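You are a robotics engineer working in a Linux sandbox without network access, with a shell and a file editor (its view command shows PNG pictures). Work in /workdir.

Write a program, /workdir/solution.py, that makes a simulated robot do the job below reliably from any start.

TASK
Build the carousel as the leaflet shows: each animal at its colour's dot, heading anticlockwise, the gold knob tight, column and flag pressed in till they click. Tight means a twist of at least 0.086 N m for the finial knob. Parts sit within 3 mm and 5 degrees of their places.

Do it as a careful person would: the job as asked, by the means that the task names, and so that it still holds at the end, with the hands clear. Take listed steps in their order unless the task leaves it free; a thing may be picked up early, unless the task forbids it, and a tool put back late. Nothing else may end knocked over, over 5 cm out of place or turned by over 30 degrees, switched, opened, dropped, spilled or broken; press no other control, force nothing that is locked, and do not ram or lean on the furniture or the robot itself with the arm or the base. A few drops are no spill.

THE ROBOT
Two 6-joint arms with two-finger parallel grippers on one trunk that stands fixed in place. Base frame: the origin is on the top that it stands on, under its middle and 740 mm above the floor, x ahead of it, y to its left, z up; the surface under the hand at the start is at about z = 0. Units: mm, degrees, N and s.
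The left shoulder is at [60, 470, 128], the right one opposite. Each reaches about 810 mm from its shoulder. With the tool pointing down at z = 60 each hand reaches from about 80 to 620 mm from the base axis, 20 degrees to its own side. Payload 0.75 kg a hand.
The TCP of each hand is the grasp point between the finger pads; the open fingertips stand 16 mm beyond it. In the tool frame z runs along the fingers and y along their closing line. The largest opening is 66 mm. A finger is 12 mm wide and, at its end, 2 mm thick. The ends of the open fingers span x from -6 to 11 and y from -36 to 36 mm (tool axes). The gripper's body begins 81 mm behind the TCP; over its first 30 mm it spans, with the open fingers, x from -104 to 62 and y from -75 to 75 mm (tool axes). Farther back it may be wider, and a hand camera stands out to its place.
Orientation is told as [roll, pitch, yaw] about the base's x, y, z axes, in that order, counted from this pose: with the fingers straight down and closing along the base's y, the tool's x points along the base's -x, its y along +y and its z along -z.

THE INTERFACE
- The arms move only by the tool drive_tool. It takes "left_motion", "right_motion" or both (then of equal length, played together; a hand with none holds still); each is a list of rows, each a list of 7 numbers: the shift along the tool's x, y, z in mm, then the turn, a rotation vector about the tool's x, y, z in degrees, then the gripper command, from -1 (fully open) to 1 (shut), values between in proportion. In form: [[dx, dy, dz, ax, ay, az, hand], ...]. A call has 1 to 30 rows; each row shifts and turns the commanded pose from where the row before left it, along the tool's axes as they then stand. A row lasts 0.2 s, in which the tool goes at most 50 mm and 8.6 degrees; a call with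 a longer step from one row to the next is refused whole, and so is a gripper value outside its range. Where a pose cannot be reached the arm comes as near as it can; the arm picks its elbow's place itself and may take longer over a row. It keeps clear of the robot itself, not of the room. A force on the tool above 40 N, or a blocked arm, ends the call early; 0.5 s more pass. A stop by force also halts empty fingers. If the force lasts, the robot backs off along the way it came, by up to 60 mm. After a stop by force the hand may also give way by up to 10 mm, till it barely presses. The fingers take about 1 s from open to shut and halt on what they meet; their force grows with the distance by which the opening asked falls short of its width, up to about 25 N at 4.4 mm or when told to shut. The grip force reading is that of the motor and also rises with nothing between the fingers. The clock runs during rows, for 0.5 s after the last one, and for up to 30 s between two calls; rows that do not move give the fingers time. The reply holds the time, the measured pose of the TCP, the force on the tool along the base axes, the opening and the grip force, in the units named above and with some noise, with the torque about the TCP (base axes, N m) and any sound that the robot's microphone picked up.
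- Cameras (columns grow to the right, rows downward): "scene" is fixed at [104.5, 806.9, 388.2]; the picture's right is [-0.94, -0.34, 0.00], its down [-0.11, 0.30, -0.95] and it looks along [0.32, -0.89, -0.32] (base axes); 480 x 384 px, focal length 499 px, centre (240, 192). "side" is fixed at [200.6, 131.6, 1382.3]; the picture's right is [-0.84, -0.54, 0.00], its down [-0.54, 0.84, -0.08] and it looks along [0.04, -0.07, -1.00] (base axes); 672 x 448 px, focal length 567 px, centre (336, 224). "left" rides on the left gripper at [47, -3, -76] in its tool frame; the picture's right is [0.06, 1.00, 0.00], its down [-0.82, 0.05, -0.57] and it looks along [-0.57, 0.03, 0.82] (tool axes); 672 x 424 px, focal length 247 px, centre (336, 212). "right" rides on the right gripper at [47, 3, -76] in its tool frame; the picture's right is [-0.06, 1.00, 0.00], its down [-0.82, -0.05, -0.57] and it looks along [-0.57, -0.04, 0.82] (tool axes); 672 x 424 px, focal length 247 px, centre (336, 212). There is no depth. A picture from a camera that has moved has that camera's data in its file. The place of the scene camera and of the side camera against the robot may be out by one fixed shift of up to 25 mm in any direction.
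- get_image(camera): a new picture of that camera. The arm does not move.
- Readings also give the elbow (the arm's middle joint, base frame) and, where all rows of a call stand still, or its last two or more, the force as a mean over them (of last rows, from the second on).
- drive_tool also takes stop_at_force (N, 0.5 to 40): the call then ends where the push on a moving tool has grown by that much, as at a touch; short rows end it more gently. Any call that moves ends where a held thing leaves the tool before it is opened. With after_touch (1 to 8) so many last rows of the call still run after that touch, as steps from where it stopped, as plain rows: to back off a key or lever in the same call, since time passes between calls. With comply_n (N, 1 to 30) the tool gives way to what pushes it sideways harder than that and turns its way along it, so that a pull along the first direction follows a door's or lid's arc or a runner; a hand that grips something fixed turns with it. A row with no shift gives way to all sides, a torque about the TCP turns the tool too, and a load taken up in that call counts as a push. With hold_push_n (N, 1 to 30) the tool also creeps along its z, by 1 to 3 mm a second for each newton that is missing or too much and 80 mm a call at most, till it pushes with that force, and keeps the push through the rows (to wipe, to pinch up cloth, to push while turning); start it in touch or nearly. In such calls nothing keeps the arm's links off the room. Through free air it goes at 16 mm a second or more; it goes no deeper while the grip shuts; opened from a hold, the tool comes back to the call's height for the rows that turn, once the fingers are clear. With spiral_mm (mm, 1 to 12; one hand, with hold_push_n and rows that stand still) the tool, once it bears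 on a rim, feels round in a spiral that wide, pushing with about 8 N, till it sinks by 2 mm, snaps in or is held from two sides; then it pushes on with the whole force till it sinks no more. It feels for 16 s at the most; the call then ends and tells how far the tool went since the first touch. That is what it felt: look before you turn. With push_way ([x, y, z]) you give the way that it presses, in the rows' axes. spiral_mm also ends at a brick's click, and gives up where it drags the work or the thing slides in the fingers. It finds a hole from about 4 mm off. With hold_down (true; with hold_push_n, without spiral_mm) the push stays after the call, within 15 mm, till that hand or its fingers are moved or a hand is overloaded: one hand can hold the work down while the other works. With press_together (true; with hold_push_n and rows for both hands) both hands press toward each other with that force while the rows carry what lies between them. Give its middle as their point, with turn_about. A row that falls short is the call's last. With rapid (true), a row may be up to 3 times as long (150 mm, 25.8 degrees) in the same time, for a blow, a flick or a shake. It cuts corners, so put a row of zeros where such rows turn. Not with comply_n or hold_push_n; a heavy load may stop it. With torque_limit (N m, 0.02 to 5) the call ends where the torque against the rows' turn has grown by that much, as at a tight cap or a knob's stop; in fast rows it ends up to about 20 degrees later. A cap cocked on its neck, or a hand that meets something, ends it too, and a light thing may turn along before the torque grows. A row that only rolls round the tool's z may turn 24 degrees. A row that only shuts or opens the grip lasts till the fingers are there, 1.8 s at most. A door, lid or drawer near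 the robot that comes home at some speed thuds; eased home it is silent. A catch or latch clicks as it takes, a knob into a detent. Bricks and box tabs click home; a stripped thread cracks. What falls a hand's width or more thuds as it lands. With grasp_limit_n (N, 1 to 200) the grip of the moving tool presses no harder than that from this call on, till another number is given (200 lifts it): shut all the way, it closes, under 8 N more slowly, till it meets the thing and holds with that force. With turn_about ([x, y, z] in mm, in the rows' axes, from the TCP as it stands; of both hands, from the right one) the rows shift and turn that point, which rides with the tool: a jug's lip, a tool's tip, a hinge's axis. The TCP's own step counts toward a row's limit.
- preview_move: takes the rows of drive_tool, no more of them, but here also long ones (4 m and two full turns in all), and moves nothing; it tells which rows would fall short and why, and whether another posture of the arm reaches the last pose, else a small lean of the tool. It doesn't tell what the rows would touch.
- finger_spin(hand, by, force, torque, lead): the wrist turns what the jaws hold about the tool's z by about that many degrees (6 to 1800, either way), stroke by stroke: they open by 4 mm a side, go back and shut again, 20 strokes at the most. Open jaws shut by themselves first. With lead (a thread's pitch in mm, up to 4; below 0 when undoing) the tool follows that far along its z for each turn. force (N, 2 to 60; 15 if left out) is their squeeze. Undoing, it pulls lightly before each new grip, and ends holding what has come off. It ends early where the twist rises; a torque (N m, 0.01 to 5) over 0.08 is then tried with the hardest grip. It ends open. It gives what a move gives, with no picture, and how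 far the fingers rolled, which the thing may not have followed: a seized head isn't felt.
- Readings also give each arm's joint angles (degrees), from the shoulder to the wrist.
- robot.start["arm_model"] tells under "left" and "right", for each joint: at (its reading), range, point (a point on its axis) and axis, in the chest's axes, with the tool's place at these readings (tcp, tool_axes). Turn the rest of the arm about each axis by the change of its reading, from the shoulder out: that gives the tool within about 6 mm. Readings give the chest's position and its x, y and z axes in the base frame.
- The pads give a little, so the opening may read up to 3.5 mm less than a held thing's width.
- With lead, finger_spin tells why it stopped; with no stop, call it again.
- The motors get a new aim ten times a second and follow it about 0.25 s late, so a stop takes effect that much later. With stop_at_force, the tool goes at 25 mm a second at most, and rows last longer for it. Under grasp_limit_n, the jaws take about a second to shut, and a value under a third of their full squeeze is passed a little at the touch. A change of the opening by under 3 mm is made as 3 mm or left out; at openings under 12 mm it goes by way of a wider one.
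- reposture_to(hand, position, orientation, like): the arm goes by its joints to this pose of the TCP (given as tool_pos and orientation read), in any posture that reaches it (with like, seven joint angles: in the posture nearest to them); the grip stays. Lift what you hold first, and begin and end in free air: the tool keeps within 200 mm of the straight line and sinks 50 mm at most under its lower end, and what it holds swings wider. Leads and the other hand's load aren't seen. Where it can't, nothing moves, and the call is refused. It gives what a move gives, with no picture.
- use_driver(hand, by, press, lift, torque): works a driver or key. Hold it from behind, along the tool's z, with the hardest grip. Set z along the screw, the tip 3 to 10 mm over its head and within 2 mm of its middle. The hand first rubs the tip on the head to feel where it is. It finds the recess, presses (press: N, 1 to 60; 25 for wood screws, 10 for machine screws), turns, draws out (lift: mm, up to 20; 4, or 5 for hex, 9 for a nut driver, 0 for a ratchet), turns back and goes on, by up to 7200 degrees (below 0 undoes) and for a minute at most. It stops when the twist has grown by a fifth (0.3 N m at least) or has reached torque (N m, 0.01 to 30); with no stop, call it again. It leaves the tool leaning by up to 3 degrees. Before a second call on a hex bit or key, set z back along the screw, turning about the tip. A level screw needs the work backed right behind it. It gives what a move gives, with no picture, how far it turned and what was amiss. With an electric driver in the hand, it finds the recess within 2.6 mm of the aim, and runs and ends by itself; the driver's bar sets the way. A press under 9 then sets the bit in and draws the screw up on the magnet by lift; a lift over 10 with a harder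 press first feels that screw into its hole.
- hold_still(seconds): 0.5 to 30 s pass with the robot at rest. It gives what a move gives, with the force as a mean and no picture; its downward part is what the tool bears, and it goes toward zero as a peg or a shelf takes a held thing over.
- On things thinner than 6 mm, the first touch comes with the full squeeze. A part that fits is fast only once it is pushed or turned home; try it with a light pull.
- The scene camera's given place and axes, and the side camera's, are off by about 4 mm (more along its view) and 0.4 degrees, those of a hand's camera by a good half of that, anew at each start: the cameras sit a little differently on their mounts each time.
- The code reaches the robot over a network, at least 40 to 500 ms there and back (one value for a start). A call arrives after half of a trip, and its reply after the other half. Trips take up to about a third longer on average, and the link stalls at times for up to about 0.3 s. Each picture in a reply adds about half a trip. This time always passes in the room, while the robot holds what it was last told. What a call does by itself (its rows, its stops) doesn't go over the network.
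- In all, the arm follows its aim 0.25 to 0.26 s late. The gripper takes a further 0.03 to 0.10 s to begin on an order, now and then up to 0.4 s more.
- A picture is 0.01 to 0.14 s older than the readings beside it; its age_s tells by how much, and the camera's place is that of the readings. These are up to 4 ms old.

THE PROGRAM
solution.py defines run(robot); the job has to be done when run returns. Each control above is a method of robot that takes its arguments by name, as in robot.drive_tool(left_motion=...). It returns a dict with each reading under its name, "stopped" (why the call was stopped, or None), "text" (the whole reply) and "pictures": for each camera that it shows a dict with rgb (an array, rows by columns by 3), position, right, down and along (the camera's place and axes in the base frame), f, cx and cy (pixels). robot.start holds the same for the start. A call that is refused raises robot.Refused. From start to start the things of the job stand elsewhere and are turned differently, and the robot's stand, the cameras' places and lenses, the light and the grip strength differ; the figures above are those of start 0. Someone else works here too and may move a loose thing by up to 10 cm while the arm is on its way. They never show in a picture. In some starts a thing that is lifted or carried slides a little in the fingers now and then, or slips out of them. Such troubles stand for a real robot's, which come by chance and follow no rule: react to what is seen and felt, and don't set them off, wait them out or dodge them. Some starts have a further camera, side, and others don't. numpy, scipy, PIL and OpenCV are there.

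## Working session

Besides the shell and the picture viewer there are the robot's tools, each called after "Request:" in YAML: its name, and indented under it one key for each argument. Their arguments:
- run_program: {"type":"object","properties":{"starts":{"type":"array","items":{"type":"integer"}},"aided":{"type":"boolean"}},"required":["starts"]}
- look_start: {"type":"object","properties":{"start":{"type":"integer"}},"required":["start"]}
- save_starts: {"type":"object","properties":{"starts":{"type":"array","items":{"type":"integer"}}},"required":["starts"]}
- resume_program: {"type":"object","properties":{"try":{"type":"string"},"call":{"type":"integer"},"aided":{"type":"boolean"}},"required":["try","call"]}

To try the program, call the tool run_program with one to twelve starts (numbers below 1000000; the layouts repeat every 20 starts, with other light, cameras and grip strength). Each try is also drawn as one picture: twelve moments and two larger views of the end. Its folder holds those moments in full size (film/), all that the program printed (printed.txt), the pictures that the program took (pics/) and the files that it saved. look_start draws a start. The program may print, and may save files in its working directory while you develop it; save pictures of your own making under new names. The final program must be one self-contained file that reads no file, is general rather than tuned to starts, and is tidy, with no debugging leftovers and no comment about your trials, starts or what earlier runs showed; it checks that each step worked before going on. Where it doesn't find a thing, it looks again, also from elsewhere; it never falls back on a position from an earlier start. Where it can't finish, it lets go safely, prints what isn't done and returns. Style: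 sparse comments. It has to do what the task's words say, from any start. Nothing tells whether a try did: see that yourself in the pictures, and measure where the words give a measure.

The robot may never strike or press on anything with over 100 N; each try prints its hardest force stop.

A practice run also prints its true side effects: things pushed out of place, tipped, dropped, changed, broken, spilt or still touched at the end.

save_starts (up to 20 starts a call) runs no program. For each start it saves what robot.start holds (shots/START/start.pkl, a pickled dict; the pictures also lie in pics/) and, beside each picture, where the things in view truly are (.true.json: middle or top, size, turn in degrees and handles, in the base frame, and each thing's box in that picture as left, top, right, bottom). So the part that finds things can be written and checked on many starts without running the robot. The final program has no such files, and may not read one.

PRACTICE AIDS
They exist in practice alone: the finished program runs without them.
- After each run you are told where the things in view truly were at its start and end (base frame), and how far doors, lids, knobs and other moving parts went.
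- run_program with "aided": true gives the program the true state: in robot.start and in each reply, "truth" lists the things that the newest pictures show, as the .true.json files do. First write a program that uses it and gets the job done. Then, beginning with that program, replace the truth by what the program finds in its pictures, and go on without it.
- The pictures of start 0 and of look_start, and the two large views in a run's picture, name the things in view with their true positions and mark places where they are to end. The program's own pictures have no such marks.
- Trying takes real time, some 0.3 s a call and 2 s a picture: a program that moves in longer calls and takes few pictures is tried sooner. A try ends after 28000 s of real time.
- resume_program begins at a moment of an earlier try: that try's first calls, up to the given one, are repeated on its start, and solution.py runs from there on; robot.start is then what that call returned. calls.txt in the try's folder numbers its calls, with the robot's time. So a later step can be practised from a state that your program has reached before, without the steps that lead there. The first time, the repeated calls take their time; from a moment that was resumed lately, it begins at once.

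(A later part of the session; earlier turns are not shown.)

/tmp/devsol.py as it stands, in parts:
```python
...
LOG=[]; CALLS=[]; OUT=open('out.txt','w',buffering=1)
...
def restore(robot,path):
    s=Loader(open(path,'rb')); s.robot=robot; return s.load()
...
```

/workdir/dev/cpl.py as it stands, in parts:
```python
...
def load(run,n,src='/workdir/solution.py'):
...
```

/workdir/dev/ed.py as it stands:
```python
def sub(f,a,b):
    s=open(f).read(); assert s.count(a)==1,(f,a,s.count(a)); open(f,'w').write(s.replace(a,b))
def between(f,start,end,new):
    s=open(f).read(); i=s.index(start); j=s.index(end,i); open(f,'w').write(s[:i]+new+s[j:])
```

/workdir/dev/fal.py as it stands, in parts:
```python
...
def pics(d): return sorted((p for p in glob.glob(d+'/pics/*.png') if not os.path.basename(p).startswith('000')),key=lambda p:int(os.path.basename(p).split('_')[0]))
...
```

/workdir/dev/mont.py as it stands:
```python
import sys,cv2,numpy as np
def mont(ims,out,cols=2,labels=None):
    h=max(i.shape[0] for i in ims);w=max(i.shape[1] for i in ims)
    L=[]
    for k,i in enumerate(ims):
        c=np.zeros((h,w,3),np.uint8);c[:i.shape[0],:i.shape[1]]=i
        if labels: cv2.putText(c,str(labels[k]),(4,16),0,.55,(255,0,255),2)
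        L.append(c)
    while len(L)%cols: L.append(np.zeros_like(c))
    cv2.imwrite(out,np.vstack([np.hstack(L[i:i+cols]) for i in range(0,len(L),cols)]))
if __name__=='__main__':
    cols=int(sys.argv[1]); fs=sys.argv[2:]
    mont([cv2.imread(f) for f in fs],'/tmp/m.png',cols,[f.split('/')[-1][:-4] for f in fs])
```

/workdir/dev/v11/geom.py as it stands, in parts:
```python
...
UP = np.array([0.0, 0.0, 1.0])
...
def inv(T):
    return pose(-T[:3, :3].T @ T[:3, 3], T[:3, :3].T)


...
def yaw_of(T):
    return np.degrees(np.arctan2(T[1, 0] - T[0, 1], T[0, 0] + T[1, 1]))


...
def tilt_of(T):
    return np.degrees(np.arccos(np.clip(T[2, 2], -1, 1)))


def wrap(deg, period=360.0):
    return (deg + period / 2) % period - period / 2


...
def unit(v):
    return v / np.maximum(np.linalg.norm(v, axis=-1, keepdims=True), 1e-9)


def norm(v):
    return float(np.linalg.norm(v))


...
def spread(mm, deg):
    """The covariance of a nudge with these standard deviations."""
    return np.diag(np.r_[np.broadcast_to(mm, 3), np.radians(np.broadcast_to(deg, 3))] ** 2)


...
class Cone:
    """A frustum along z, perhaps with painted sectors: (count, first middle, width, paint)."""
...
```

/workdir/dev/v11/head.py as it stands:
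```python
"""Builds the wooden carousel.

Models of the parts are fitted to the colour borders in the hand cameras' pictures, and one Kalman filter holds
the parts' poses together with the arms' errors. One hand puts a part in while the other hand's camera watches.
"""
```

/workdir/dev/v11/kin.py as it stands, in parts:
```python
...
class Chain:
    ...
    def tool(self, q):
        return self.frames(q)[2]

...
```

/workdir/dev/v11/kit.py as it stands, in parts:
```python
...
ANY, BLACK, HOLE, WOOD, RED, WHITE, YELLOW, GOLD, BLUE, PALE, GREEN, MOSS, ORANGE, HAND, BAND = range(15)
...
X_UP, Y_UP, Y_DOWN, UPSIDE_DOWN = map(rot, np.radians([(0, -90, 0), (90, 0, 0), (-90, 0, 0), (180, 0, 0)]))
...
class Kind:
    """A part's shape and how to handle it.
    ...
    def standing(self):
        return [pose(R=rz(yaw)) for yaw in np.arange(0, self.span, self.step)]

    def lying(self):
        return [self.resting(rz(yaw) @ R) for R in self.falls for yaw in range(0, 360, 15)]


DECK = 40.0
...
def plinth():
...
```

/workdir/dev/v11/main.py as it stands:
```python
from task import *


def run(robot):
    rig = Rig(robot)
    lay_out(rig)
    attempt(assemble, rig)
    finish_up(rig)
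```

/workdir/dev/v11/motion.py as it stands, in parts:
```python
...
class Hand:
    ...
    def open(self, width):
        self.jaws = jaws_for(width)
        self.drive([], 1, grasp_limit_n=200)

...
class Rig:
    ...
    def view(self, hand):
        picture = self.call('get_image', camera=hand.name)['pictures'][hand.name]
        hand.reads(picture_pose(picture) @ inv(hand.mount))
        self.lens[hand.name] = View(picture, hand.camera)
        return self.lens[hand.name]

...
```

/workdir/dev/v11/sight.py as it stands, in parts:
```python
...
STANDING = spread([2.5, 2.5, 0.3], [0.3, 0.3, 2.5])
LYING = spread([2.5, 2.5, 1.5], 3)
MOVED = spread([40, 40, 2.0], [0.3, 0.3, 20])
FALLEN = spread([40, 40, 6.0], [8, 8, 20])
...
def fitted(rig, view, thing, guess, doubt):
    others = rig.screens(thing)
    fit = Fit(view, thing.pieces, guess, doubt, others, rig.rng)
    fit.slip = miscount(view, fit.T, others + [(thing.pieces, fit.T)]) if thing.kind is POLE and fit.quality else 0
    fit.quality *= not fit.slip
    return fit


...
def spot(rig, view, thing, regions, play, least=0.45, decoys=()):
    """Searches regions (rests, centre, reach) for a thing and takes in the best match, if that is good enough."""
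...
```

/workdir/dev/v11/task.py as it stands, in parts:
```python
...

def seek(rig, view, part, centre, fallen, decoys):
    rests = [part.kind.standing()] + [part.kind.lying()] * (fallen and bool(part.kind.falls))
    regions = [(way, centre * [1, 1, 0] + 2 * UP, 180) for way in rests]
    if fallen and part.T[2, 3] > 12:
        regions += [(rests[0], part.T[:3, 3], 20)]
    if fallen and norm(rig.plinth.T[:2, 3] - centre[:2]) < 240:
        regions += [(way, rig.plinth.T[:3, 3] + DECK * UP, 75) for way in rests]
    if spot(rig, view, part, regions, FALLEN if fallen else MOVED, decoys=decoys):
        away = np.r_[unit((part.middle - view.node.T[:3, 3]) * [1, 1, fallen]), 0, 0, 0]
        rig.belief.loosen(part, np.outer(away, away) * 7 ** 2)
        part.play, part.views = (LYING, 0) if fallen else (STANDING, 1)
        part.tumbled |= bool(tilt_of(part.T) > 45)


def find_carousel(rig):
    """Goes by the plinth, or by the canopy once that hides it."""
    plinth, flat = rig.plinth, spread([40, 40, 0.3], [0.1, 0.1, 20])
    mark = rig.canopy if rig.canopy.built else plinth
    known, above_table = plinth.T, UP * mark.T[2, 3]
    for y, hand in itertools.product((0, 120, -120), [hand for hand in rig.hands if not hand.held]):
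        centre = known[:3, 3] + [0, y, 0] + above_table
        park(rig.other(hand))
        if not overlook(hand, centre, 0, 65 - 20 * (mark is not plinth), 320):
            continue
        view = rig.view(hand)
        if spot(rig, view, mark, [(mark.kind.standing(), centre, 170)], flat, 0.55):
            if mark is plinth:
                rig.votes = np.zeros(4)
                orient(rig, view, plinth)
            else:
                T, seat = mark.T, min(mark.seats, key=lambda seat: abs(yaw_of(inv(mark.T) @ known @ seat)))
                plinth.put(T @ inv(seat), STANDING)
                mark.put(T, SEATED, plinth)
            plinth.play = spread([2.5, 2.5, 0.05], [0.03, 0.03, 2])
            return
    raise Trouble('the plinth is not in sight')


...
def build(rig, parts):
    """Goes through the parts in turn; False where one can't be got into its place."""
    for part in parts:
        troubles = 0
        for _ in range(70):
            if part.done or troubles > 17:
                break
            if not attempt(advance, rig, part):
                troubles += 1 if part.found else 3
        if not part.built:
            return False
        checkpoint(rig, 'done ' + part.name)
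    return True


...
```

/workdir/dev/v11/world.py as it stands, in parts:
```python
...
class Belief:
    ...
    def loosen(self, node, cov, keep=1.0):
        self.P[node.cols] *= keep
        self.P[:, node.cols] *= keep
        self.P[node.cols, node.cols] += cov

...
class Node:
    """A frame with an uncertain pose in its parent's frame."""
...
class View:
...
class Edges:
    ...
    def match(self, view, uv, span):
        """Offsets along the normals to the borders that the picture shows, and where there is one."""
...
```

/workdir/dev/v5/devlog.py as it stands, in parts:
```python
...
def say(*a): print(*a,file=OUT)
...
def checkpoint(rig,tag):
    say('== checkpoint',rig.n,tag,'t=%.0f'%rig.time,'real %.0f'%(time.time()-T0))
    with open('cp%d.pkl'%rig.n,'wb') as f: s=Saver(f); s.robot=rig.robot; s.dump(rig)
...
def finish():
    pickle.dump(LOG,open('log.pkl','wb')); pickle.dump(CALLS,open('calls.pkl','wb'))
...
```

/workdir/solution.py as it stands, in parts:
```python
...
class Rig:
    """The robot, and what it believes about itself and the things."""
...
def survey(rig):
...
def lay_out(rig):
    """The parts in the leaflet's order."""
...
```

```bash
cd /workdir/dev; export OMP_NUM_THREADS=1 OPENBLAS_NUM_THREADS=1; cat > /tmp/fy.py <<'E'
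import pickle,glob,sys,numpy as np
sys.path.insert(0,'/workdir/dev')
from geom import *
for d in sorted(glob.glob('/workdir/runs/02[01356]_*')):
    try: L=pickle.load(open(d+'/log.pkl','rb'))
    except Exception as e: continue
    true=None; out=[]; last=None
    for l in L:
        for t in l['rep'].get('truth',[]):
            if 'flag' in t['name'] and true is None: true=t
        if 'things' in l and 'flag' in l['things'] and any(f[0]=='flag' for f in l['fits']) and true:
            T=l['things']['flag']
            if T[2,3]>15: break
            key=[k for k in true if 'turn' in k or 'yaw' in k][0]
            out.append('%d:%+.0f/z%.0f'%(l['n'],wrap(yaw_of(T)-true[key]),T[2,3]))
    print(d[-12:],' '.join(out[:4]+['..']+out[4:][-3:]))
E
python3 /tmp/fy.py
```

```text
020_start112 32:-1/z2 34:-1/z2 862:-1/z3 864:-1/z3 ..
020_start120 33:+0/z2 35:+0/z3 815:+0/z4 817:+0/z4 ..
020_start124 32:-1/z1 34:-1/z3 67:-1/z4 849:-1/z5 .. 851:-1/z5
020_start127 36:+0/z2 38:+0/z2 847:-0/z2 849:-0/z2 ..
020_start138 33:-0/z2 35:-0/z2 1022:-0/z1 1024:-0/z1 ..
020_start142 33:-1/z2 35:-1/z3 776:-0/z3 778:-0/z3 ..
020_start143 33:-0/z2 35:+0/z2 847:+0/z2 849:+0/z2 ..
020_start145 32:+0/z2 34:+0/z2 784:+0/z2 786:+0/z2 ..
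020_start148 32:+1/z1 34:+1/z3 ..
020_start149 32:+0/z2 34:+0/z3 792:+0/z5 794:+0/z5 ..
020_start150 32:-1/z2 34:-1/z3 745:-1/z4 747:-1/z4 ..
020_start153 30:-0/z2 32:+0/z3 771:+1/z3 773:+1/z3 ..
021_start161 32:-0/z2 34:-0/z3 852:-0/z2 854:-0/z2 ..
021_start162 32:-1/z1 34:-0/z3 1031:-0/z3 1033:-0/z3 ..
021_start163 32:+0/z2 34:+1/z3 868:+1/z2 870:+1/z3 ..
021_start165 32:-0/z2 34:-0/z3 842:+0/z3 844:+0/z3 ..
021_start168 32:+0/z1 34:+0/z3 1016:-0/z4 1018:-0/z4 ..
021_start169 32:+1/z2 34:+1/z3 799:+1/z5 801:+1/z5 ..
021_start170 32:+0/z1 34:-0/z3 773:-0/z3 775:+0/z3 ..
021_start173 32:+0/z2 34:+0/z3 1036:+1/z2 1038:+1/z2 ..
021_start174 32:+1/z2 34:+0/z3 781:+0/z4 783:+0/z4 ..
021_start176 32:+1/z2 34:+1/z3 860:+1/z3 862:+0/z3 ..
021_start178 32:-1/z2 34:-0/z2 779:-0/z2 781:-0/z2 ..
021_start179 32:-0/z2 34:-0/z2 997:-0/z1 999:-0/z1 ..
023_start300 32:+0/z2 34:+0/z3 106:+0/z4 112:+0/z4 .. 258:+0/z3 282:+0/z3 360:+0/z3
023_start301 32:-0/z2 34:-0/z2 55:-0/z3 59:-0/z3 .. 61:-0/z3 71:-0/z3
023_start302 32:-1/z1 34:-1/z3 58:-0/z3 140:-0/z3 .. 521:-0/z3 523:-0/z3 530:-0/z3
023_start303 32:+0/z2 34:+0/z2 128:+1/z3 231:-26/z0 .. 239:-21/z6 241:-21/z6 243:-21/z6
023_start304 32:-1/z2 34:-1/z3 129:-1/z4 137:-1/z4 .. 241:-1/z4 347:-1/z4 511:-1/z4
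023_start305 32:-1/z2 34:-0/z3 61:-153/z8 63:-149/z13 ..
023_start306 32:+0/z2 34:+1/z3 176:+1/z3 182:+1/z2 .. 207:+1/z2 235:+1/z2 239:+1/z2
023_start307 32:-0/z2 34:-0/z2 542:-0/z2 544:-0/z2 ..
023_start308 32:+0/z2 34:+0/z3 468:+0/z5 486:+0/z5 ..
023_start309 32:+0/z1 34:+1/z3 58:+1/z3 177:+1/z4 .. 458:+1/z4 464:+1/z4 474:+1/z4
025_start300 32:+0/z2 34:+0/z3 182:+0/z4 186:+0/z4 .. 196:+0/z4 301:+0/z4 420:+0/z3
025_start301 32:-0/z1 34:-0/z3 54:-1/z4 219:-1/z3 .. 321:-1/z3 512:-1/z3 514:-1/z3
025_start302 32:-0/z2 34:-0/z3 58:-0/z3 191:-0/z3 .. 1060:-1/z4 1062:-1/z4 1064:-1/z4
025_start304 38:-1/z2 40:-1/z3 65:-1/z3 426:-1/z3 ..
025_start305 32:-0/z2 34:+0/z3 54:+0/z3 58:+0/z4 .. 156:+0/z3 158:+0/z3 161:+0/z3
025_start306 32:+0/z2 34:+0/z3 469:+0/z2 473:+0/z3 ..
025_start308 32:+1/z2 34:+0/z3 474:+1/z3 ..
026_start310 32:-1/z2 34:-1/z3 161:-1/z3 ..
026_start312 32:-1/z2 34:-1/z2 185:-1/z2 197:-1/z2 .. 247:-1/z3 268:-1/z3 279:-1/z3
026_start313 32:+0/z2 34:+1/z2 52:+1/z3 68:+0/z3 .. 434:+0/z3 438:+0/z3 440:+0/z3
026_start314 32:+0/z1 34:+0/z3 485:+0/z3 497:+0/z3 .. 710:+1/z4 725:+1/z4 732:+1/z4
026_start315 32:+0/z2 34:+0/z3 215:+0/z3 310:+0/z4 .. 338:+0/z4 560:+0/z4 562:+0/z4
026_start316 32:+0/z2 34:+1/z3 ..
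026_start317 32:-0/z2 34:+0/z2 53:+0/z4 141:+0/z4 .. 232:+0/z4 432:+0/z4 434:+0/z4
```

```bash
cd /workdir/dev; cat xm.py; sed -n 80,140p devlog.py; cd ../runs/027_start223/pics; ls | grep png | sort -n | head -40 | tr '\n' ' '
```

```text
from devlog import *
_sq=square_up
def square_up(rig,hand,column):
    _sq(rig,hand,column); say('   squared'); 
def run(robot):
    try:
        rig=Rig(robot); lay_out(rig); assemble(rig); finish_up(rig); say('END t=%.0f'%rig.time,[p.name for p in rig.parts if not p.done])
    except Exception:
        import traceback; say('CRASH',traceback.format_exc()); print('CRASH')
    finally: finish()
    return min(LAY,key=lambda n:np.hypot(LAY[n][0]-p[0],LAY[n][1]-p[1]))

def truth(rig,name):
    for t in getattr(rig,'truth',[]):
        if name in t['name']: say('   TRUE',name,t['centre'],'yaw',t['yaw'],'tilt',t['tilt'])
_route=Space.route
def route(self,start,goal,opening,margin):
    r=_route(self,start,goal,opening,margin); h=self.hand
    if r is not None:
        G=[self.gap(h.tool.model(h.chain.tool(a+(b-a)*s))[0],opening) for a,b in zip(r,r[1:]) for s in np.linspace(0,1,40)]
        if min(G)<min(G[0],G[-1],margin)-4: say('   TIGHT ROUTE',h.name,len(r),'%.1f ends %.1f %.1f'%(min(G),G[0],G[-1]))
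    return r
Space.route=route
000_left.png 000_right.png 000_scene.png 000_side.png 004_left.png 006_left.png 009_left.png 012_left.png 015_left.png 017_left.png 020_left.png 023_left.png 026_left.png 030_right.png 033_right.png 036_right.png 039_right.png 041_right.png 044_right.png 047_right.png 051_right.png 053_right.png 062_right.png 065_right.png 067_left.png 070_left.png 072_left.png 075_left.png 079_right.png 083_left.png 084_right.png 086_left.png 087_right.png 133_left.png 134_right.png 139_left.png 141_left.png 149_left.png 153_left.png 156_right.png 
```

```bash
cd /workdir/runs/027_start223/pics; python3 ../../../dev/mont.py 2 044_right.png 047_right.png 051_right.png 053_right.png; head -50 ../calls.txt | awk '{printf "%s:%s:%s ", $1,$2,substr($4,1,3)}'
```

```text
1:3.0:dri 2:7.0:dri 3:7.5:get 4:11.2:dri 5:11.7:get 6:16.3:dri 7:16.7:get 8:22.6:dri 9:23.1:get 10:27.6:dri 11:28.1:get 12:31.4:dri 13:31.9:get 14:35.8:dri 15:36.3:get 16:53.9:dri 17:54.4:get 18:60.3:dri 19:60.7:get 20:64.4:dri 21:68.4:dri 22:68.9:get 23:73.6:dri 24:74.1:get 25:79.7:dri 26:80.2:get 27:84.7:dri 28:85.2:get 29:88.3:dri 30:88.8:get 31:92.9:dri 32:93.3:get 33:100.0:dri 34:100.5:get 35:105.6:dri 36:106.9:dri 37:107.5:get 38:109.9:dri 39:110.4:get 40:112.4:dri 41:113.8:dri 42:115.2:dri 43:117.0:dri 44:118.6:dri 45:121.2:dri 46:121.7:get 47:126.0:dri 48:126.5:get 49:131.5:dri 50:132.0:get 
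```

View /tmp/m.png

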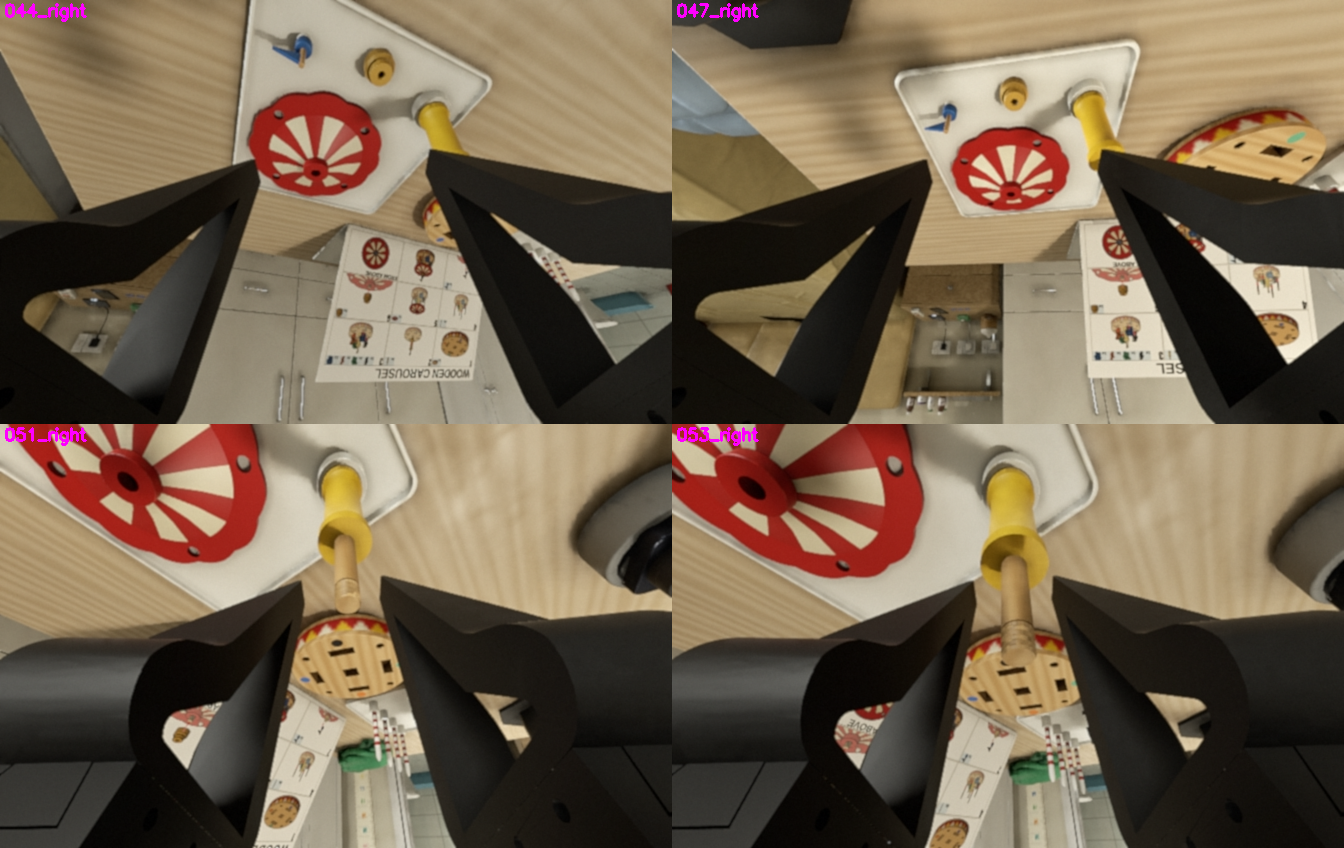

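```bash
cd /workdir/dev; cat > x14.py <<'E'
from devlog import *
def run(robot):
    try:
        rig=Rig(robot); lay_out(rig); survey(rig); checkpoint(rig,'survey')
        for p in rig.parts: say(p.name,p.T[:3,3],'%.0f'%yaw_of(p.T),p.views)
    except Exception:
        import traceback; say('CRASH',traceback.format_exc()); print('CRASH')
    finally: finish()
E
python3 build.py dev x14
```

```text
(no output)
```

Request:
run_program:
  starts: [223]
  aided: true

```text
start 223: the program ran to its end; ended at 99 s after 34 calls; force stops 0; side effects: none; picture: runs/028_start223/film.png
truly, at the start (base frame, mm): carousel plinth middle [346.0, 40.0, 20.0], turned 75.0 degrees; wooden elephant middle [242.0, 361.0, 37.0], turned -90.0 degrees; wooden tiger middle [242.0, 255.0, 37.0], turned -90.0 degrees; wooden turtle middle [307.0, 362.0, 33.0], turned -90.0 degrees; wooden tapir middle [307.0, 251.0, 36.0], turned -90.0 degrees; striped pole middle [392.0, 394.0, 63.0], turned 180.0 degrees; striped pole middle [392.0, 338.0, 63.0], turned 180.0 degrees; striped pole middle [392.0, 282.0, 63.0], turned 180.0 degrees; striped pole middle [392.0, 226.0, 63.0], turned 180.0 degrees; carousel canopy middle [353.0, -274.0, 24.0], turned -166.0 degrees; centre column middle [230.0, -183.0, 82.0], turned -86.0 degrees; finial knob middle [218.0, -264.0, 16.0], turned -176.0 degrees; pennant flag middle [235.0, -347.0, 28.0], turned -86.0 degrees; carousel parts tray middle [322.0, 310.0, 13.0], turned -90.0 degrees; carousel parts tray middle [318.0, -256.0, 10.0], turned -86.0 degrees; carousel leaflet middle [589.0, 70.0, 133.0], turned -89.0 degrees
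truly, at the end (base frame, mm): carousel plinth middle [346.0, 40.0, 20.0], turned 75.0 degrees; wooden elephant middle [242.0, 361.0, 37.0], turned -90.0 degrees; wooden tiger middle [242.0, 255.0, 37.0], turned -90.0 degrees; wooden turtle middle [307.0, 362.0, 33.0], turned -90.0 degrees; wooden tapir middle [307.0, 251.0, 36.0], turned -90.0 degrees; striped pole middle [392.0, 394.0, 63.0], turned 180.0 degrees; striped pole middle [392.0, 338.0, 63.0], turned 180.0 degrees; striped pole middle [392.0, 282.0, 63.0], turned 180.0 degrees; striped pole middle [392.0, 226.0, 63.0], turned 180.0 degrees; carousel canopy middle [353.0, -274.0, 24.0], turned -166.0 degrees; centre column middle [230.0, -183.0, 82.0], turned -86.0 degrees; finial knob middle [218.0, -264.0, 16.0], turned -176.0 degrees; pennant flag middle [235.0, -347.0, 28.0], turned -86.0 degrees; carousel parts tray middle [318.0, -256.0, 10.0], turned -86.0 degrees; carousel parts tray middle [322.0, 310.0, 13.0], turned -90.0 degrees
```

```bash
cd /workdir; cp dev/v11/solution_027.py solution.py; grep -E "flag|spot #3" runs/028_start223/out.txt | cut -c1-250; tail -13 runs/028_start223/out.txt
```

```text
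     spot #3 plinth True [346.25  45.6   20.23] yaw 78 tilt 0 [(256, 0.83), (255, 0.7), (254, 0.3), (272, 0.1), (255, 0.14), (275, 0.13)] 1.6s
     spot #32 column True [ 231.16 -183.73   79.45] yaw 8 tilt 0 [(26, 0.96), (116, 0.11), (118, 0.15), (73, 0.12), (95, 0.2), (24, 0.75)] 0.2s
     spot #32 canopy True [ 354.18 -275.05   22.9 ] yaw 15 tilt 0 [(365, 0.91), (369, 0.91), (218, 0.12), (319, 0.08), (252, 0.12), (374, 0.08), (372, 0.64)] 1.2s
     spot #32 knob True [ 219.72 -265.03   14.18] yaw -0 tilt 0 [(62, 0.74), (55, 0.33), (56, 0.23), (56, 0.29), (44, 0.2), (54, 0.26)] 0.2s
     spot #32 flag True [ 235.71 -339.51   25.59] yaw -21 tilt 0 [(63, 0.54), (58, 0.47), (62, 0.53), (62, 0.61), (56, 0.55), (58, 0.6)] 1.0s
     see #34 r flag True 56 0.55 [-1.19 -0.27 -0.25] [ 0.02 -0.02  0.99] chi 0 
flag [ 235.84 -339.26    1.8 ] -19 2
== checkpoint 34 survey t=98 real 99
column [ 232.16 -183.67    1.4 ] 1 2
tiger [242.42 255.1    2.6 ] -90 3
turtle [307.51 365.53   3.64] -90 3
tapir [307.29 254.9    2.7 ] -90 2
elephant [242.33 365.13   3.71] -90 3
pole [392.86 226.05   3.86] 6 3
pole [393.11 282.21   3.64] 11 3
pole [393.07 338.16   3.44] 1 2
pole [392.86 394.55   3.41] 6 2
canopy [ 355.21 -274.32    3.15] 15 2
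knob [ 220.52 -264.97    2.85] -5 2
flag [ 235.84 -339.26    1.8 ] -19 2
```

```bash
cd /workdir/dev; export OMP_NUM_THREADS=1 OPENBLAS_NUM_THREADS=1; grep -n "twins" *.py | grep -vE "^(v|x|k[0-9]|z|d[0-9]|g[0-9]|kit_v1|sight_v1|world_v1)" ; grep -n "Kind(" kit.py; cat sp.py | head -40; cat x13.py
```

```text
kit.py:47:    It looks the same after a turn by period (0: round) and much the same after the twins' turns. It takes the
kit.py:52:    def __init__(self, pieces, period, twins=(), span=None, step=15, holder=(), upright=(), falls=(), side=(),
kit.py:55:        self.twins, self.span = [pose(R=rz(yaw)) for yaw in twins], span or period or 1
kit.py:112:    return Kind(pieces, 360, twins=[180], holder=rails, depth=18.0, upright=ways,
kit.py:177:    return Kind(pieces, 90, twins=[45], span=45, step=5, upright=ways, depth=51.6, rise=18)
sight.py:65:    for twin in () if thing.built else thing.kind.twins:
sight.py:123:        trials += [trial(max(trials, key=lambda t: t[0])[1] @ twin) for twin in kind.twins]
112:    return Kind(pieces, 360, twins=[180], holder=rails, depth=18.0, upright=ways,
150:    return Kind(pieces, 0, holder=[Cone(9, 9, 0, 22, BAND)], stands=False, depth=18.0,
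163:    return Kind(pieces, 0, holder=[Cone(19, 19, 0, 16, BAND)], depth=PEG,
177:    return Kind(pieces, 90, twins=[45], span=45, step=5, upright=ways, depth=51.6, rise=18)
187:    return Kind(pieces, 0, upright=ways, falls=(X_UP, UPSIDE_DOWN), side=aslant, depth=6.0, rise=16)
197:    return Kind(pieces, 360, step=24, holder=[Cone(8, 8, 0, 7, BAND)], stands=False, depth=low, rise=18,
201:PLINTH = Kind(plinth(), 360, span=90, step=6)
"sp.py start:n:name .. : spot a fallen part in a logged picture"
from why import *
from fal import pics
import cv2,glob,time
for a in sys.argv[1:]:
    s,n,name=a.split(':'); n=int(n); d='/workdir/runs/023_start'+s; L=pickle.load(open(d+'/log.pkl','rb')); P=pics(d)
    cp=max(c for c in [int(re.findall(r'cp(\d+)',f)[0]) for f in glob.glob(d+'/cp*.pkl')] if c<n); rig=restore(None,d+'/cp%d.pkl'%cp)
    k=[i for i,l in enumerate(L) if l['n']==n][0]; part=[p for p in rig.parts if p.name==name][0]
    for p in rig.parts: p.tumbled=False
    for h in rig.hands: h.held=None
    for l,f in list(zip(L,P))[k:k+4]:
        pic=dict(list(l['rep']['pictures'].values())[0]); pic['rgb']=cv2.imread(f)[...,::-1]; v=View(pic,Node(rig.belief,spread(.5,.1),l['cam'])); v.log=dict(n=l['n'],fits=[]); LOG.append(v.log)
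        for h in rig.hands:
            X,h.opening=l['tools'][h.name]; h.frame.local=inv(h.tool.T)@X
        tr=[t for t in l['rep'].get('truth',[]) if name in t['name']]
        if not tr: continue
        part.pieces=part.kind.pieces; part.put(pose(np.array(tr[0]['centre'])*[1,1,0]+[20,20,50]),LYING); part.found=False; t0=time.time()
        seek(rig,v,part,np.array(tr[0]['centre'])*[1,1,0]+[30,30,0],True,[])
        print(a,l['n'],part.found,part.middle.round(),'tilt %.0f'%tilt_of(part.T),'true',tr[0]['centre'],tr[0]['tilt'],'%.0fs'%(time.time()-t0),flush=True)
from devlog import *
FORCE={}
_follow=Hand.follow
def follow(self,path,*a,**k):
    p=self.held
    if p and len(path)>9 and FORCE.get(p.name,0)>0 and getattr(self,'travelling',0):
        FORCE[p.name]-=1; n=int(len(path)*self.rig.lab.uniform(.1,.6))+1
        _follow(self,path[:n],rest=0); say('FORCED drop',p.name,self.name,p.middle,'t=%.0f'%self.rig.time)
        self.open(self.opening+14); self.drive([],2); self.shut()
        say('FORCED drop failed')
        return _follow(self,path[n:],*a,**k)
    return _follow(self,path,*a,**k)
Hand.follow=follow
_travel=Hand.travel
def travel(self,*a,**k):
    self.travelling=1
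    try: return _travel(self,*a,**k)
    finally: self.travelling=0
Hand.travel=travel
_recover=recover
def recover(rig,part):
    say('RECOVER',part.name,'t=%.0f'%rig.time)
    try: _recover(rig,part)
    finally: say('RECOVERED',part.name,part.found,part.middle,'yaw %.0f tilt %.0f'%(yaw_of(part.T),tilt_of(part.T)),'t=%.0f'%rig.time); truth(rig,part.name)
def some(rig,part):
    troubles=0
    for _ in range(40):
        if part.done or troubles>6 or part.kind is CANOPY and part.built: break
        troubles+=not attempt(advance,rig,part)
    say('RESULT',part.name,part.built,'troubles',troubles,'t=%.0f'%rig.time); checkpoint(rig,'done '+part.name)
    for h in rig.hands:
        if h.held: attempt(put_aside,rig,h)
    return part.built
def run(robot):
    try:
        L=layout_of(robot); rig=Rig(robot); rig.lab=np.random.default_rng(L); lay_out(rig)
        if any(attempt(survey,rig) for _ in range(3)):
            checkpoint(rig,'survey'); parts=in_order(rig)
            if L%2:
                FORCE.update(canopy=1,knob=1,flag=1,column=L%4==1)
                all(some(rig,p) for p in parts[:1]+parts[9:10]) and (some(rig,parts[10]) and some(rig,parts[11]))
            else:
                FORCE.update(tiger=1,turtle=1,tapir=1,elephant=1,pole=2)
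                for p in parts[1:7]: some(rig,p)
        finish_up(rig); say('END t=%.0f'%rig.time)
    except Exception:
        import traceback; say('CRASH',traceback.format_exc()); print('CRASH')
    finally: finish()
```

```bash
cd /workdir/dev; export OMP_NUM_THREADS=1 OPENBLAS_NUM_THREADS=1; PYTHONPATH=. python3 - <<'E'
from ed import *
sub('kit.py',"""    return Kind(pieces, 360, step=24, holder=[Cone(8, 8, 0, 7, BAND)], stands=False, depth=low, rise=18,
                upright=by_stick, falls=(Y_UP, Y_DOWN), side=by_collar)""","""    return Kind(pieces, 360, twins=range(30, 360, 30), step=24, holder=[Cone(8, 8, 0, 7, BAND)], stands=False,
                depth=low, rise=18, upright=by_stick, falls=(Y_UP, Y_DOWN), side=by_collar)""")
sub('sight.py',"""    for twin in () if thing.built else thing.kind.twins:
        turned = fitted(rig, view, thing, fit.T @ twin, doubt)
        if turned.merit > max(fit.merit + 0.15, 0.55):
            thing.local, fit = thing.local @ twin, turned
""","""    if thing.kind.twins and not thing.built and not (holder and thing.spins):
        turned, twin = max(((fitted(rig, view, thing, fit.T @ twin, doubt), twin) for twin in thing.kind.twins),
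                           key=lambda option: option[0].merit)
        if turned.merit > max(fit.merit + 0.15, 0.55):
            thing.local, fit = thing.local @ twin, turned
""")
between('task.py',"def seek(","def find_carousel",'''def fallen_regions(rig, part, ground):
    """Where and how a part may have come to rest: on the table, where it was let go, or on the deck."""
    rests = [part.kind.standing()] + [part.kind.lying()] * bool(part.kind.falls)
    regions = [(way, ground, 180) for way in rests]
    if part.T[2, 3] > 12:
        regions += [(rests[0], part.T[:3, 3], 20)]
    if norm(rig.plinth.T[:2, 3] - ground[:2]) < 240:
        regions += [(way, rig.plinth.T[:3, 3] + DECK * UP, 75) for way in rests]
    return regions


def seek(rig, view, part, centre, fallen, decoys):
    """A part that may have fallen counts as standing straight only on a very good match."""
    ground = centre * [1, 1, 0] + 2 * UP
    stands = spot(rig, view, part, [(part.kind.standing(), ground, 180)], MOVED, 0.7 if fallen else 0.45, decoys)
    if stands or fallen and spot(rig, view, part, fallen_regions(rig, part, ground), FALLEN, decoys=decoys):
        away = np.r_[unit((part.middle - view.node.T[:3, 3]) * [1, 1, not stands]), 0, 0, 0]
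        rig.belief.loosen(part, np.outer(away, away) * 7 ** 2)
        part.play, part.views = STANDING if stands else LYING, int(not fallen)
        part.tumbled |= bool(tilt_of(part.T) > 45)


''')
sub('task.py',"troubles > 17","troubles > 23")
E
cat fal.py | head -20; head -20 why.py
```

```text
import sys,pickle,glob,os,cv2,numpy as np
from mont import mont
def pics(d): return sorted((p for p in glob.glob(d+'/pics/*.png') if not os.path.basename(p).startswith('000')),key=lambda p:int(os.path.basename(p).split('_')[0]))
if __name__=='__main__':
  ims=[];lab=[]
  for a in sys.argv[1:]:
    s,n,name=a.split(':'); d='/workdir/runs/%s'%s; L=pickle.load(open(d+'/log.pkl','rb')); P=pics(d)
    k=[i for i,l in enumerate(L) if l['n']==int(n)][0]; im=cv2.imread(P[k]); T=[t for t in L[k]['rep'].get('truth',[]) if name in t['name']]
    print(a,[(t['centre'],t['yaw'],t['tilt']) for t in T])
    pic=list(L[k]['rep']['pictures'].values())[0]
    if T:
        v=np.array(T[0]['centre'])-pic['position']; u=[v@pic[x] for x in ('right','down','along')]; c=int(pic['cx']+pic['f']*u[0]/u[2]),int(pic['cy']+pic['f']*u[1]/u[2])
    else: c=336,212
    x,y=np.clip(c[0]-90,0,672-180),np.clip(c[1]-70,0,424-140); ims.append(cv2.resize(im[y:y+140,x:x+180][::-1,::-1],None,fx=2,fy=2,interpolation=cv2.INTER_CUBIC)); lab.append(a[9:])
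  mont(ims,'/tmp/m.png',3,lab)
"why.py : for the parts of run 023 that had no plan, what limits the grips"
import sys,re,os,collections; os.chdir('/tmp'); sys.path.insert(0,'/workdir/dev')
from devlog import *
def cases(run='023'):
    for s in range(300,310):
        d='/workdir/runs/%s_start%d/'%(run,s); L=open(d+'out.txt').read().splitlines()
        for i,l in enumerate(L):
            if l.startswith('RESULT') and 'False' in l and 'neither' in L[i-1]:
                n=int(L[i+1].split()[2]); rig=restore(None,d+'cp%d.pkl'%n); name=l.split()[1]
                rec=[x for x in L[:i] if x.startswith('RECOVERED')][-1]; at=np.array(re.search(r'\[(.*)\]',rec).group(1).split(),float)
                part=min([p for p in rig.parts if p.name==name],key=lambda p:norm(p.middle-at))
                for p in rig.parts: p.pieces=list(p.pieces)
                yield s,rig,part
def parts_of(space,T,opening):
    boxes,into,chain=hand_boxes(opening),inv(T),space.hand.chain; rig=space.hand.rig
    corners=apply(T,boxes[:,space.CORNERS,range(3)].reshape(-1,3)); joints=chain.frames(chain.joints(T))[0]
    links=np.vstack([np.linspace(joints[2],joints[3],10),np.linspace(joints[1],joints[2],8)[5:]])
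    g={'floor':corners[:,2].min()-rig.floor+6,'back':(rig.back+.55*corners[:,2]-corners[:,0]).min()*.85,'links':space.tree.query(links,distance_upper_bound=90)[0].min()-45}
    for t in rig.things:
        if t.found and t is not space.part:
```

```bash
cd /workdir/dev; export OMP_NUM_THREADS=1 OPENBLAS_NUM_THREADS=1; cat > up.py <<'E'
"up.py flag|drop runs.. : offline spot on logged pictures"
from why import *
from fal import pics
import cv2,glob,time
def setup(d,L,P,k,rig):
    l=L[k]; pic=dict(list(l['rep']['pictures'].values())[0]); pic['rgb']=cv2.imread(P[k])[...,::-1]
    v=View(pic,Node(rig.belief,spread(.5,.1),l['cam'])); v.log=dict(n=l['n'],fits=[]); LOG.append(v.log)
    for h in rig.hands:
        X,h.opening=l['tools'][h.name]; h.frame.local=inv(h.tool.T)@X; h.held=None
    return v
for d in sorted(sum([glob.glob('/workdir/runs/'+a) for a in sys.argv[2:]],[])):
    L=pickle.load(open(d+'/log.pkl','rb')); P=pics(d); text=open(d+'/out.txt').read(); cps=sorted(int(re.findall(r'cp(\d+)',f)[0]) for f in glob.glob(d+'/cp*.pkl'))
    hits=re.findall(r'spot #(\d+) (\w+) (True|False)',text); out=[]
    for n,name,r in hits:
        n=int(n)
        if sys.argv[1]=='flag' and not (name=='flag' and n<=cps[0]): continue
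        if sys.argv[1]=='drop' and (n<=cps[0] or name in('plinth','pole') or len(out)>13): continue
        rig=restore(None,d+'/cp%d.pkl'%max([cps[0]]+[c for c in cps if c<n])); k=[i for i,l in enumerate(L) if l['n']==n][0]
        tr=[t for t in L[k]['rep'].get('truth',[]) if name in t['name']]
        if not tr or 'cam' not in L[k]: continue
        part=[p for p in rig.parts if p.name==name][0]; v=setup(d,L,P,k,rig); part.found=False; c=np.array(tr[0]['centre']); t0=time.time()
        if sys.argv[1]=='flag':
            seek(rig,v,part,np.array([300,-270,0.]),False,[]); out.append('%s %+.0f %.1fs'%(part.found,wrap(yaw_of(part.T)-tr[0]['yaw']),time.time()-t0))
        else:
            part.pieces=part.kind.pieces
            ok=spot(rig,v,part,[(part.kind.standing(),c*[1,1,0]+[30,30,2],180)],MOVED,.7)
            out.append('%s(t%d)%s'%(name[:3],tr[0]['tilt'],'=STANDS/%.0f'%norm((part.middle-c)[:2]) if ok else ''))
    print(d[-12:],' '.join(out),flush=True)
E
(python3 up.py flag '028*' '020*' '021*' > /tmp/up1.txt 2>&1 &); timeout 560 python3 up.py drop '025*' '026*' 2>&1 | cut -c1-330; cat /tmp/up1.txt
```

```text
025_start300 tur(t0)=STANDS/2 tap(t100) tap(t90) tap(t90) tig(t97) ele(t90)
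025_start301 col(t90) can(t9) kno(t0) kno(t0)=STANDS/2 fla(t60) fla(t60) fla(t60) fla(t60) fla(t60) fla(t60) fla(t60) fla(t60) fla(t60) fla(t60)
025_start302 tig(t84) ele(t35) tur(t15) ele(t35) ele(t35) ele(t35) ele(t35) ele(t35) tur(t90) ele(t85) tur(t90) tur(t90) tur(t90) tap(t79)
025_start304 tap(t0) ele(t97) tur(t90) tig(t94)
025_start305 col(t90) col(t90) col(t90) col(t90) col(t90) col(t90) col(t90) col(t90) col(t90) col(t90) col(t90) col(t90) col(t90) col(t90)
025_start306 ele(t69) tig(t11) tap(t15) tap(t72) tig(t90) tur(t15) tur(t104) tur(t90)
025_start308 tap(t81) tap(t81) tap(t81) tap(t81) tap(t81) tap(t81) tap(t81) ele(t39) ele(t39) ele(t39) ele(t39) ele(t39) ele(t39) ele(t39)
026_start310 ele(t85) tig(t90) tap(t82) tap(t82) tur(t77)
026_start312 tur(t76) tap(t39) tap(t39) tap(t39) tap(t39) tap(t39) tap(t39) tap(t39) tap(t39) tap(t39) tap(t39) tap(t39) tap(t39) tap(t39)
026_start313 col(t93) col(t93) can(t13) kno(t180) kno(t180) kno(t180) kno(t180) kno(t180) kno(t180) kno(t180) kno(t180) kno(t180) kno(t180) kno(t180)
026_start314 tap(t86) tap(t86) tap(t86) tap(t86) tap(t86) tap(t86) tap(t86) tap(t86) tap(t86) tap(t86) tap(t86) tap(t86) tap(t86) tur(t0)=STANDS/5
026_start315 can(t0)=STANDS/8 kno(t87) kno(t87) kno(t87) kno(t87) kno(t87) kno(t87) kno(t87) kno(t87) kno(t87) kno(t87) kno(t87) kno(t87) kno(t87)
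026_start316 tur(t90) tap(t90) tig(t84) ele(t88)
026_start317 col(t90) col(t90) can(t2)=STANDS/1 kno(t0) fla(t101)
Traceback (most recent call last):
  File "/workdir/dev/up.py", line 23, in <module>
    seek(rig,v,part,np.array([300,-270,0.]),False,[]); out.append('%s %+.0f %.1fs'%(part.found,wrap(yaw_of(part.T)-tr[0]['yaw']),time.time()-t0))
    ~~~~^^^^^^^^^^^^^^^^^^^^^^^^^^^^^^^^^^^^^^^^^^^^^
  File "/workdir/dev/task.py", line 74, in seek
    part.tumbled |= bool(tilt_of(part.T) > 45)
    ^^^^^^^^^^^^
AttributeError: 'Part' object has no attribute 'tumbled'
```

```bash
cd /workdir/dev; export OMP_NUM_THREADS=1 OPENBLAS_NUM_THREADS=1; sed -i "s/part.found=False; c=np/part.found=part.tumbled=False; c=np/" up.py; cat /tmp/up1.txt | head -3; (python3 build.py final /tmp/new.py; SOL=/tmp/new.py timeout 500 python3 mock.py 3 2>&1 | tail -8) & timeout 500 python3 up.py flag '028*' '020*' '021*' '025*' '026*' 2>&1 | tr '\n' '|'; wait
```

```text
Traceback (most recent call last):
  File "/workdir/dev/up.py", line 23, in <module>
    seek(rig,v,part,np.array([300,-270,0.]),False,[]); out.append('%s %+.0f %.1fs'%(part.found,wrap(yaw_of(part.T)-tr[0]['yaw']),time.time()-t0))
used once: ['run', '__len__']
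idle in paint_at {'X'}
long: [] lines 2408 leftovers []
020_start112 True -1 1.7s|020_start120 True +0 1.6s|020_start124 True +0 1.5s|020_start127 True +0 1.6s|020_start138 True -1 1.6s|020_start142 True -1 1.7s|020_start143 True -0 1.7s|020_start145 True +0 1.7s|020_start148 True +1 1.7s|020_start149 True +0 1.7s|020_start150 False -1 1.4s True -1 1.5s|020_start153 True +0 1.6s|021_start161 True -0 1.5s|021_start162 True -1 1.6s|021_start163 True +0 1.6s|021_start165 True -0 1.6s|021_start168 True +0 1.6s|021_start169 True +1 1.7s|021_start170 False -0 1.5s True +0 1.5s|021_start173 True +0 1.5s|021_start174 True +1 1.5s|021_start176 True +1 1.5s|021_start178 True -1 1.5s|021_start179 True -1 1.6s|025_start300 True +0 1.7s|025_start301 True -0 1.7s|025_start302 True -0 1.6s|025_start304 True -1 1.7s|025_start305 True -0 1.7s|025_start306 True +0 1.6s|025_start308 True +1 1.8s|026_start310 False -1 1.6s True -1 1.6s|026_start312 True -1 1.6s|026_start313 True +0 1.8s|026_start314 True +0 1.7s|026_start315 True +0 1.6s|026_start316 True +0 1.6s|026_start317 True -0 1.6s|028_start223 True -0 1.6s|the carousel is built
layout 3 seed 0 t=1367 calls 820 cpu 110 seated 12 fast 3 knocks 0
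```

```bash
cd /workdir/dev; mkdir -p v12; cp geom.py kin.py kit.py world.py motion.py sight.py plan.py task.py main.py head.py v12/; cp /tmp/new.py v12/solution_new.py; python3 build.py dev x13
```

```text
(no output)
```

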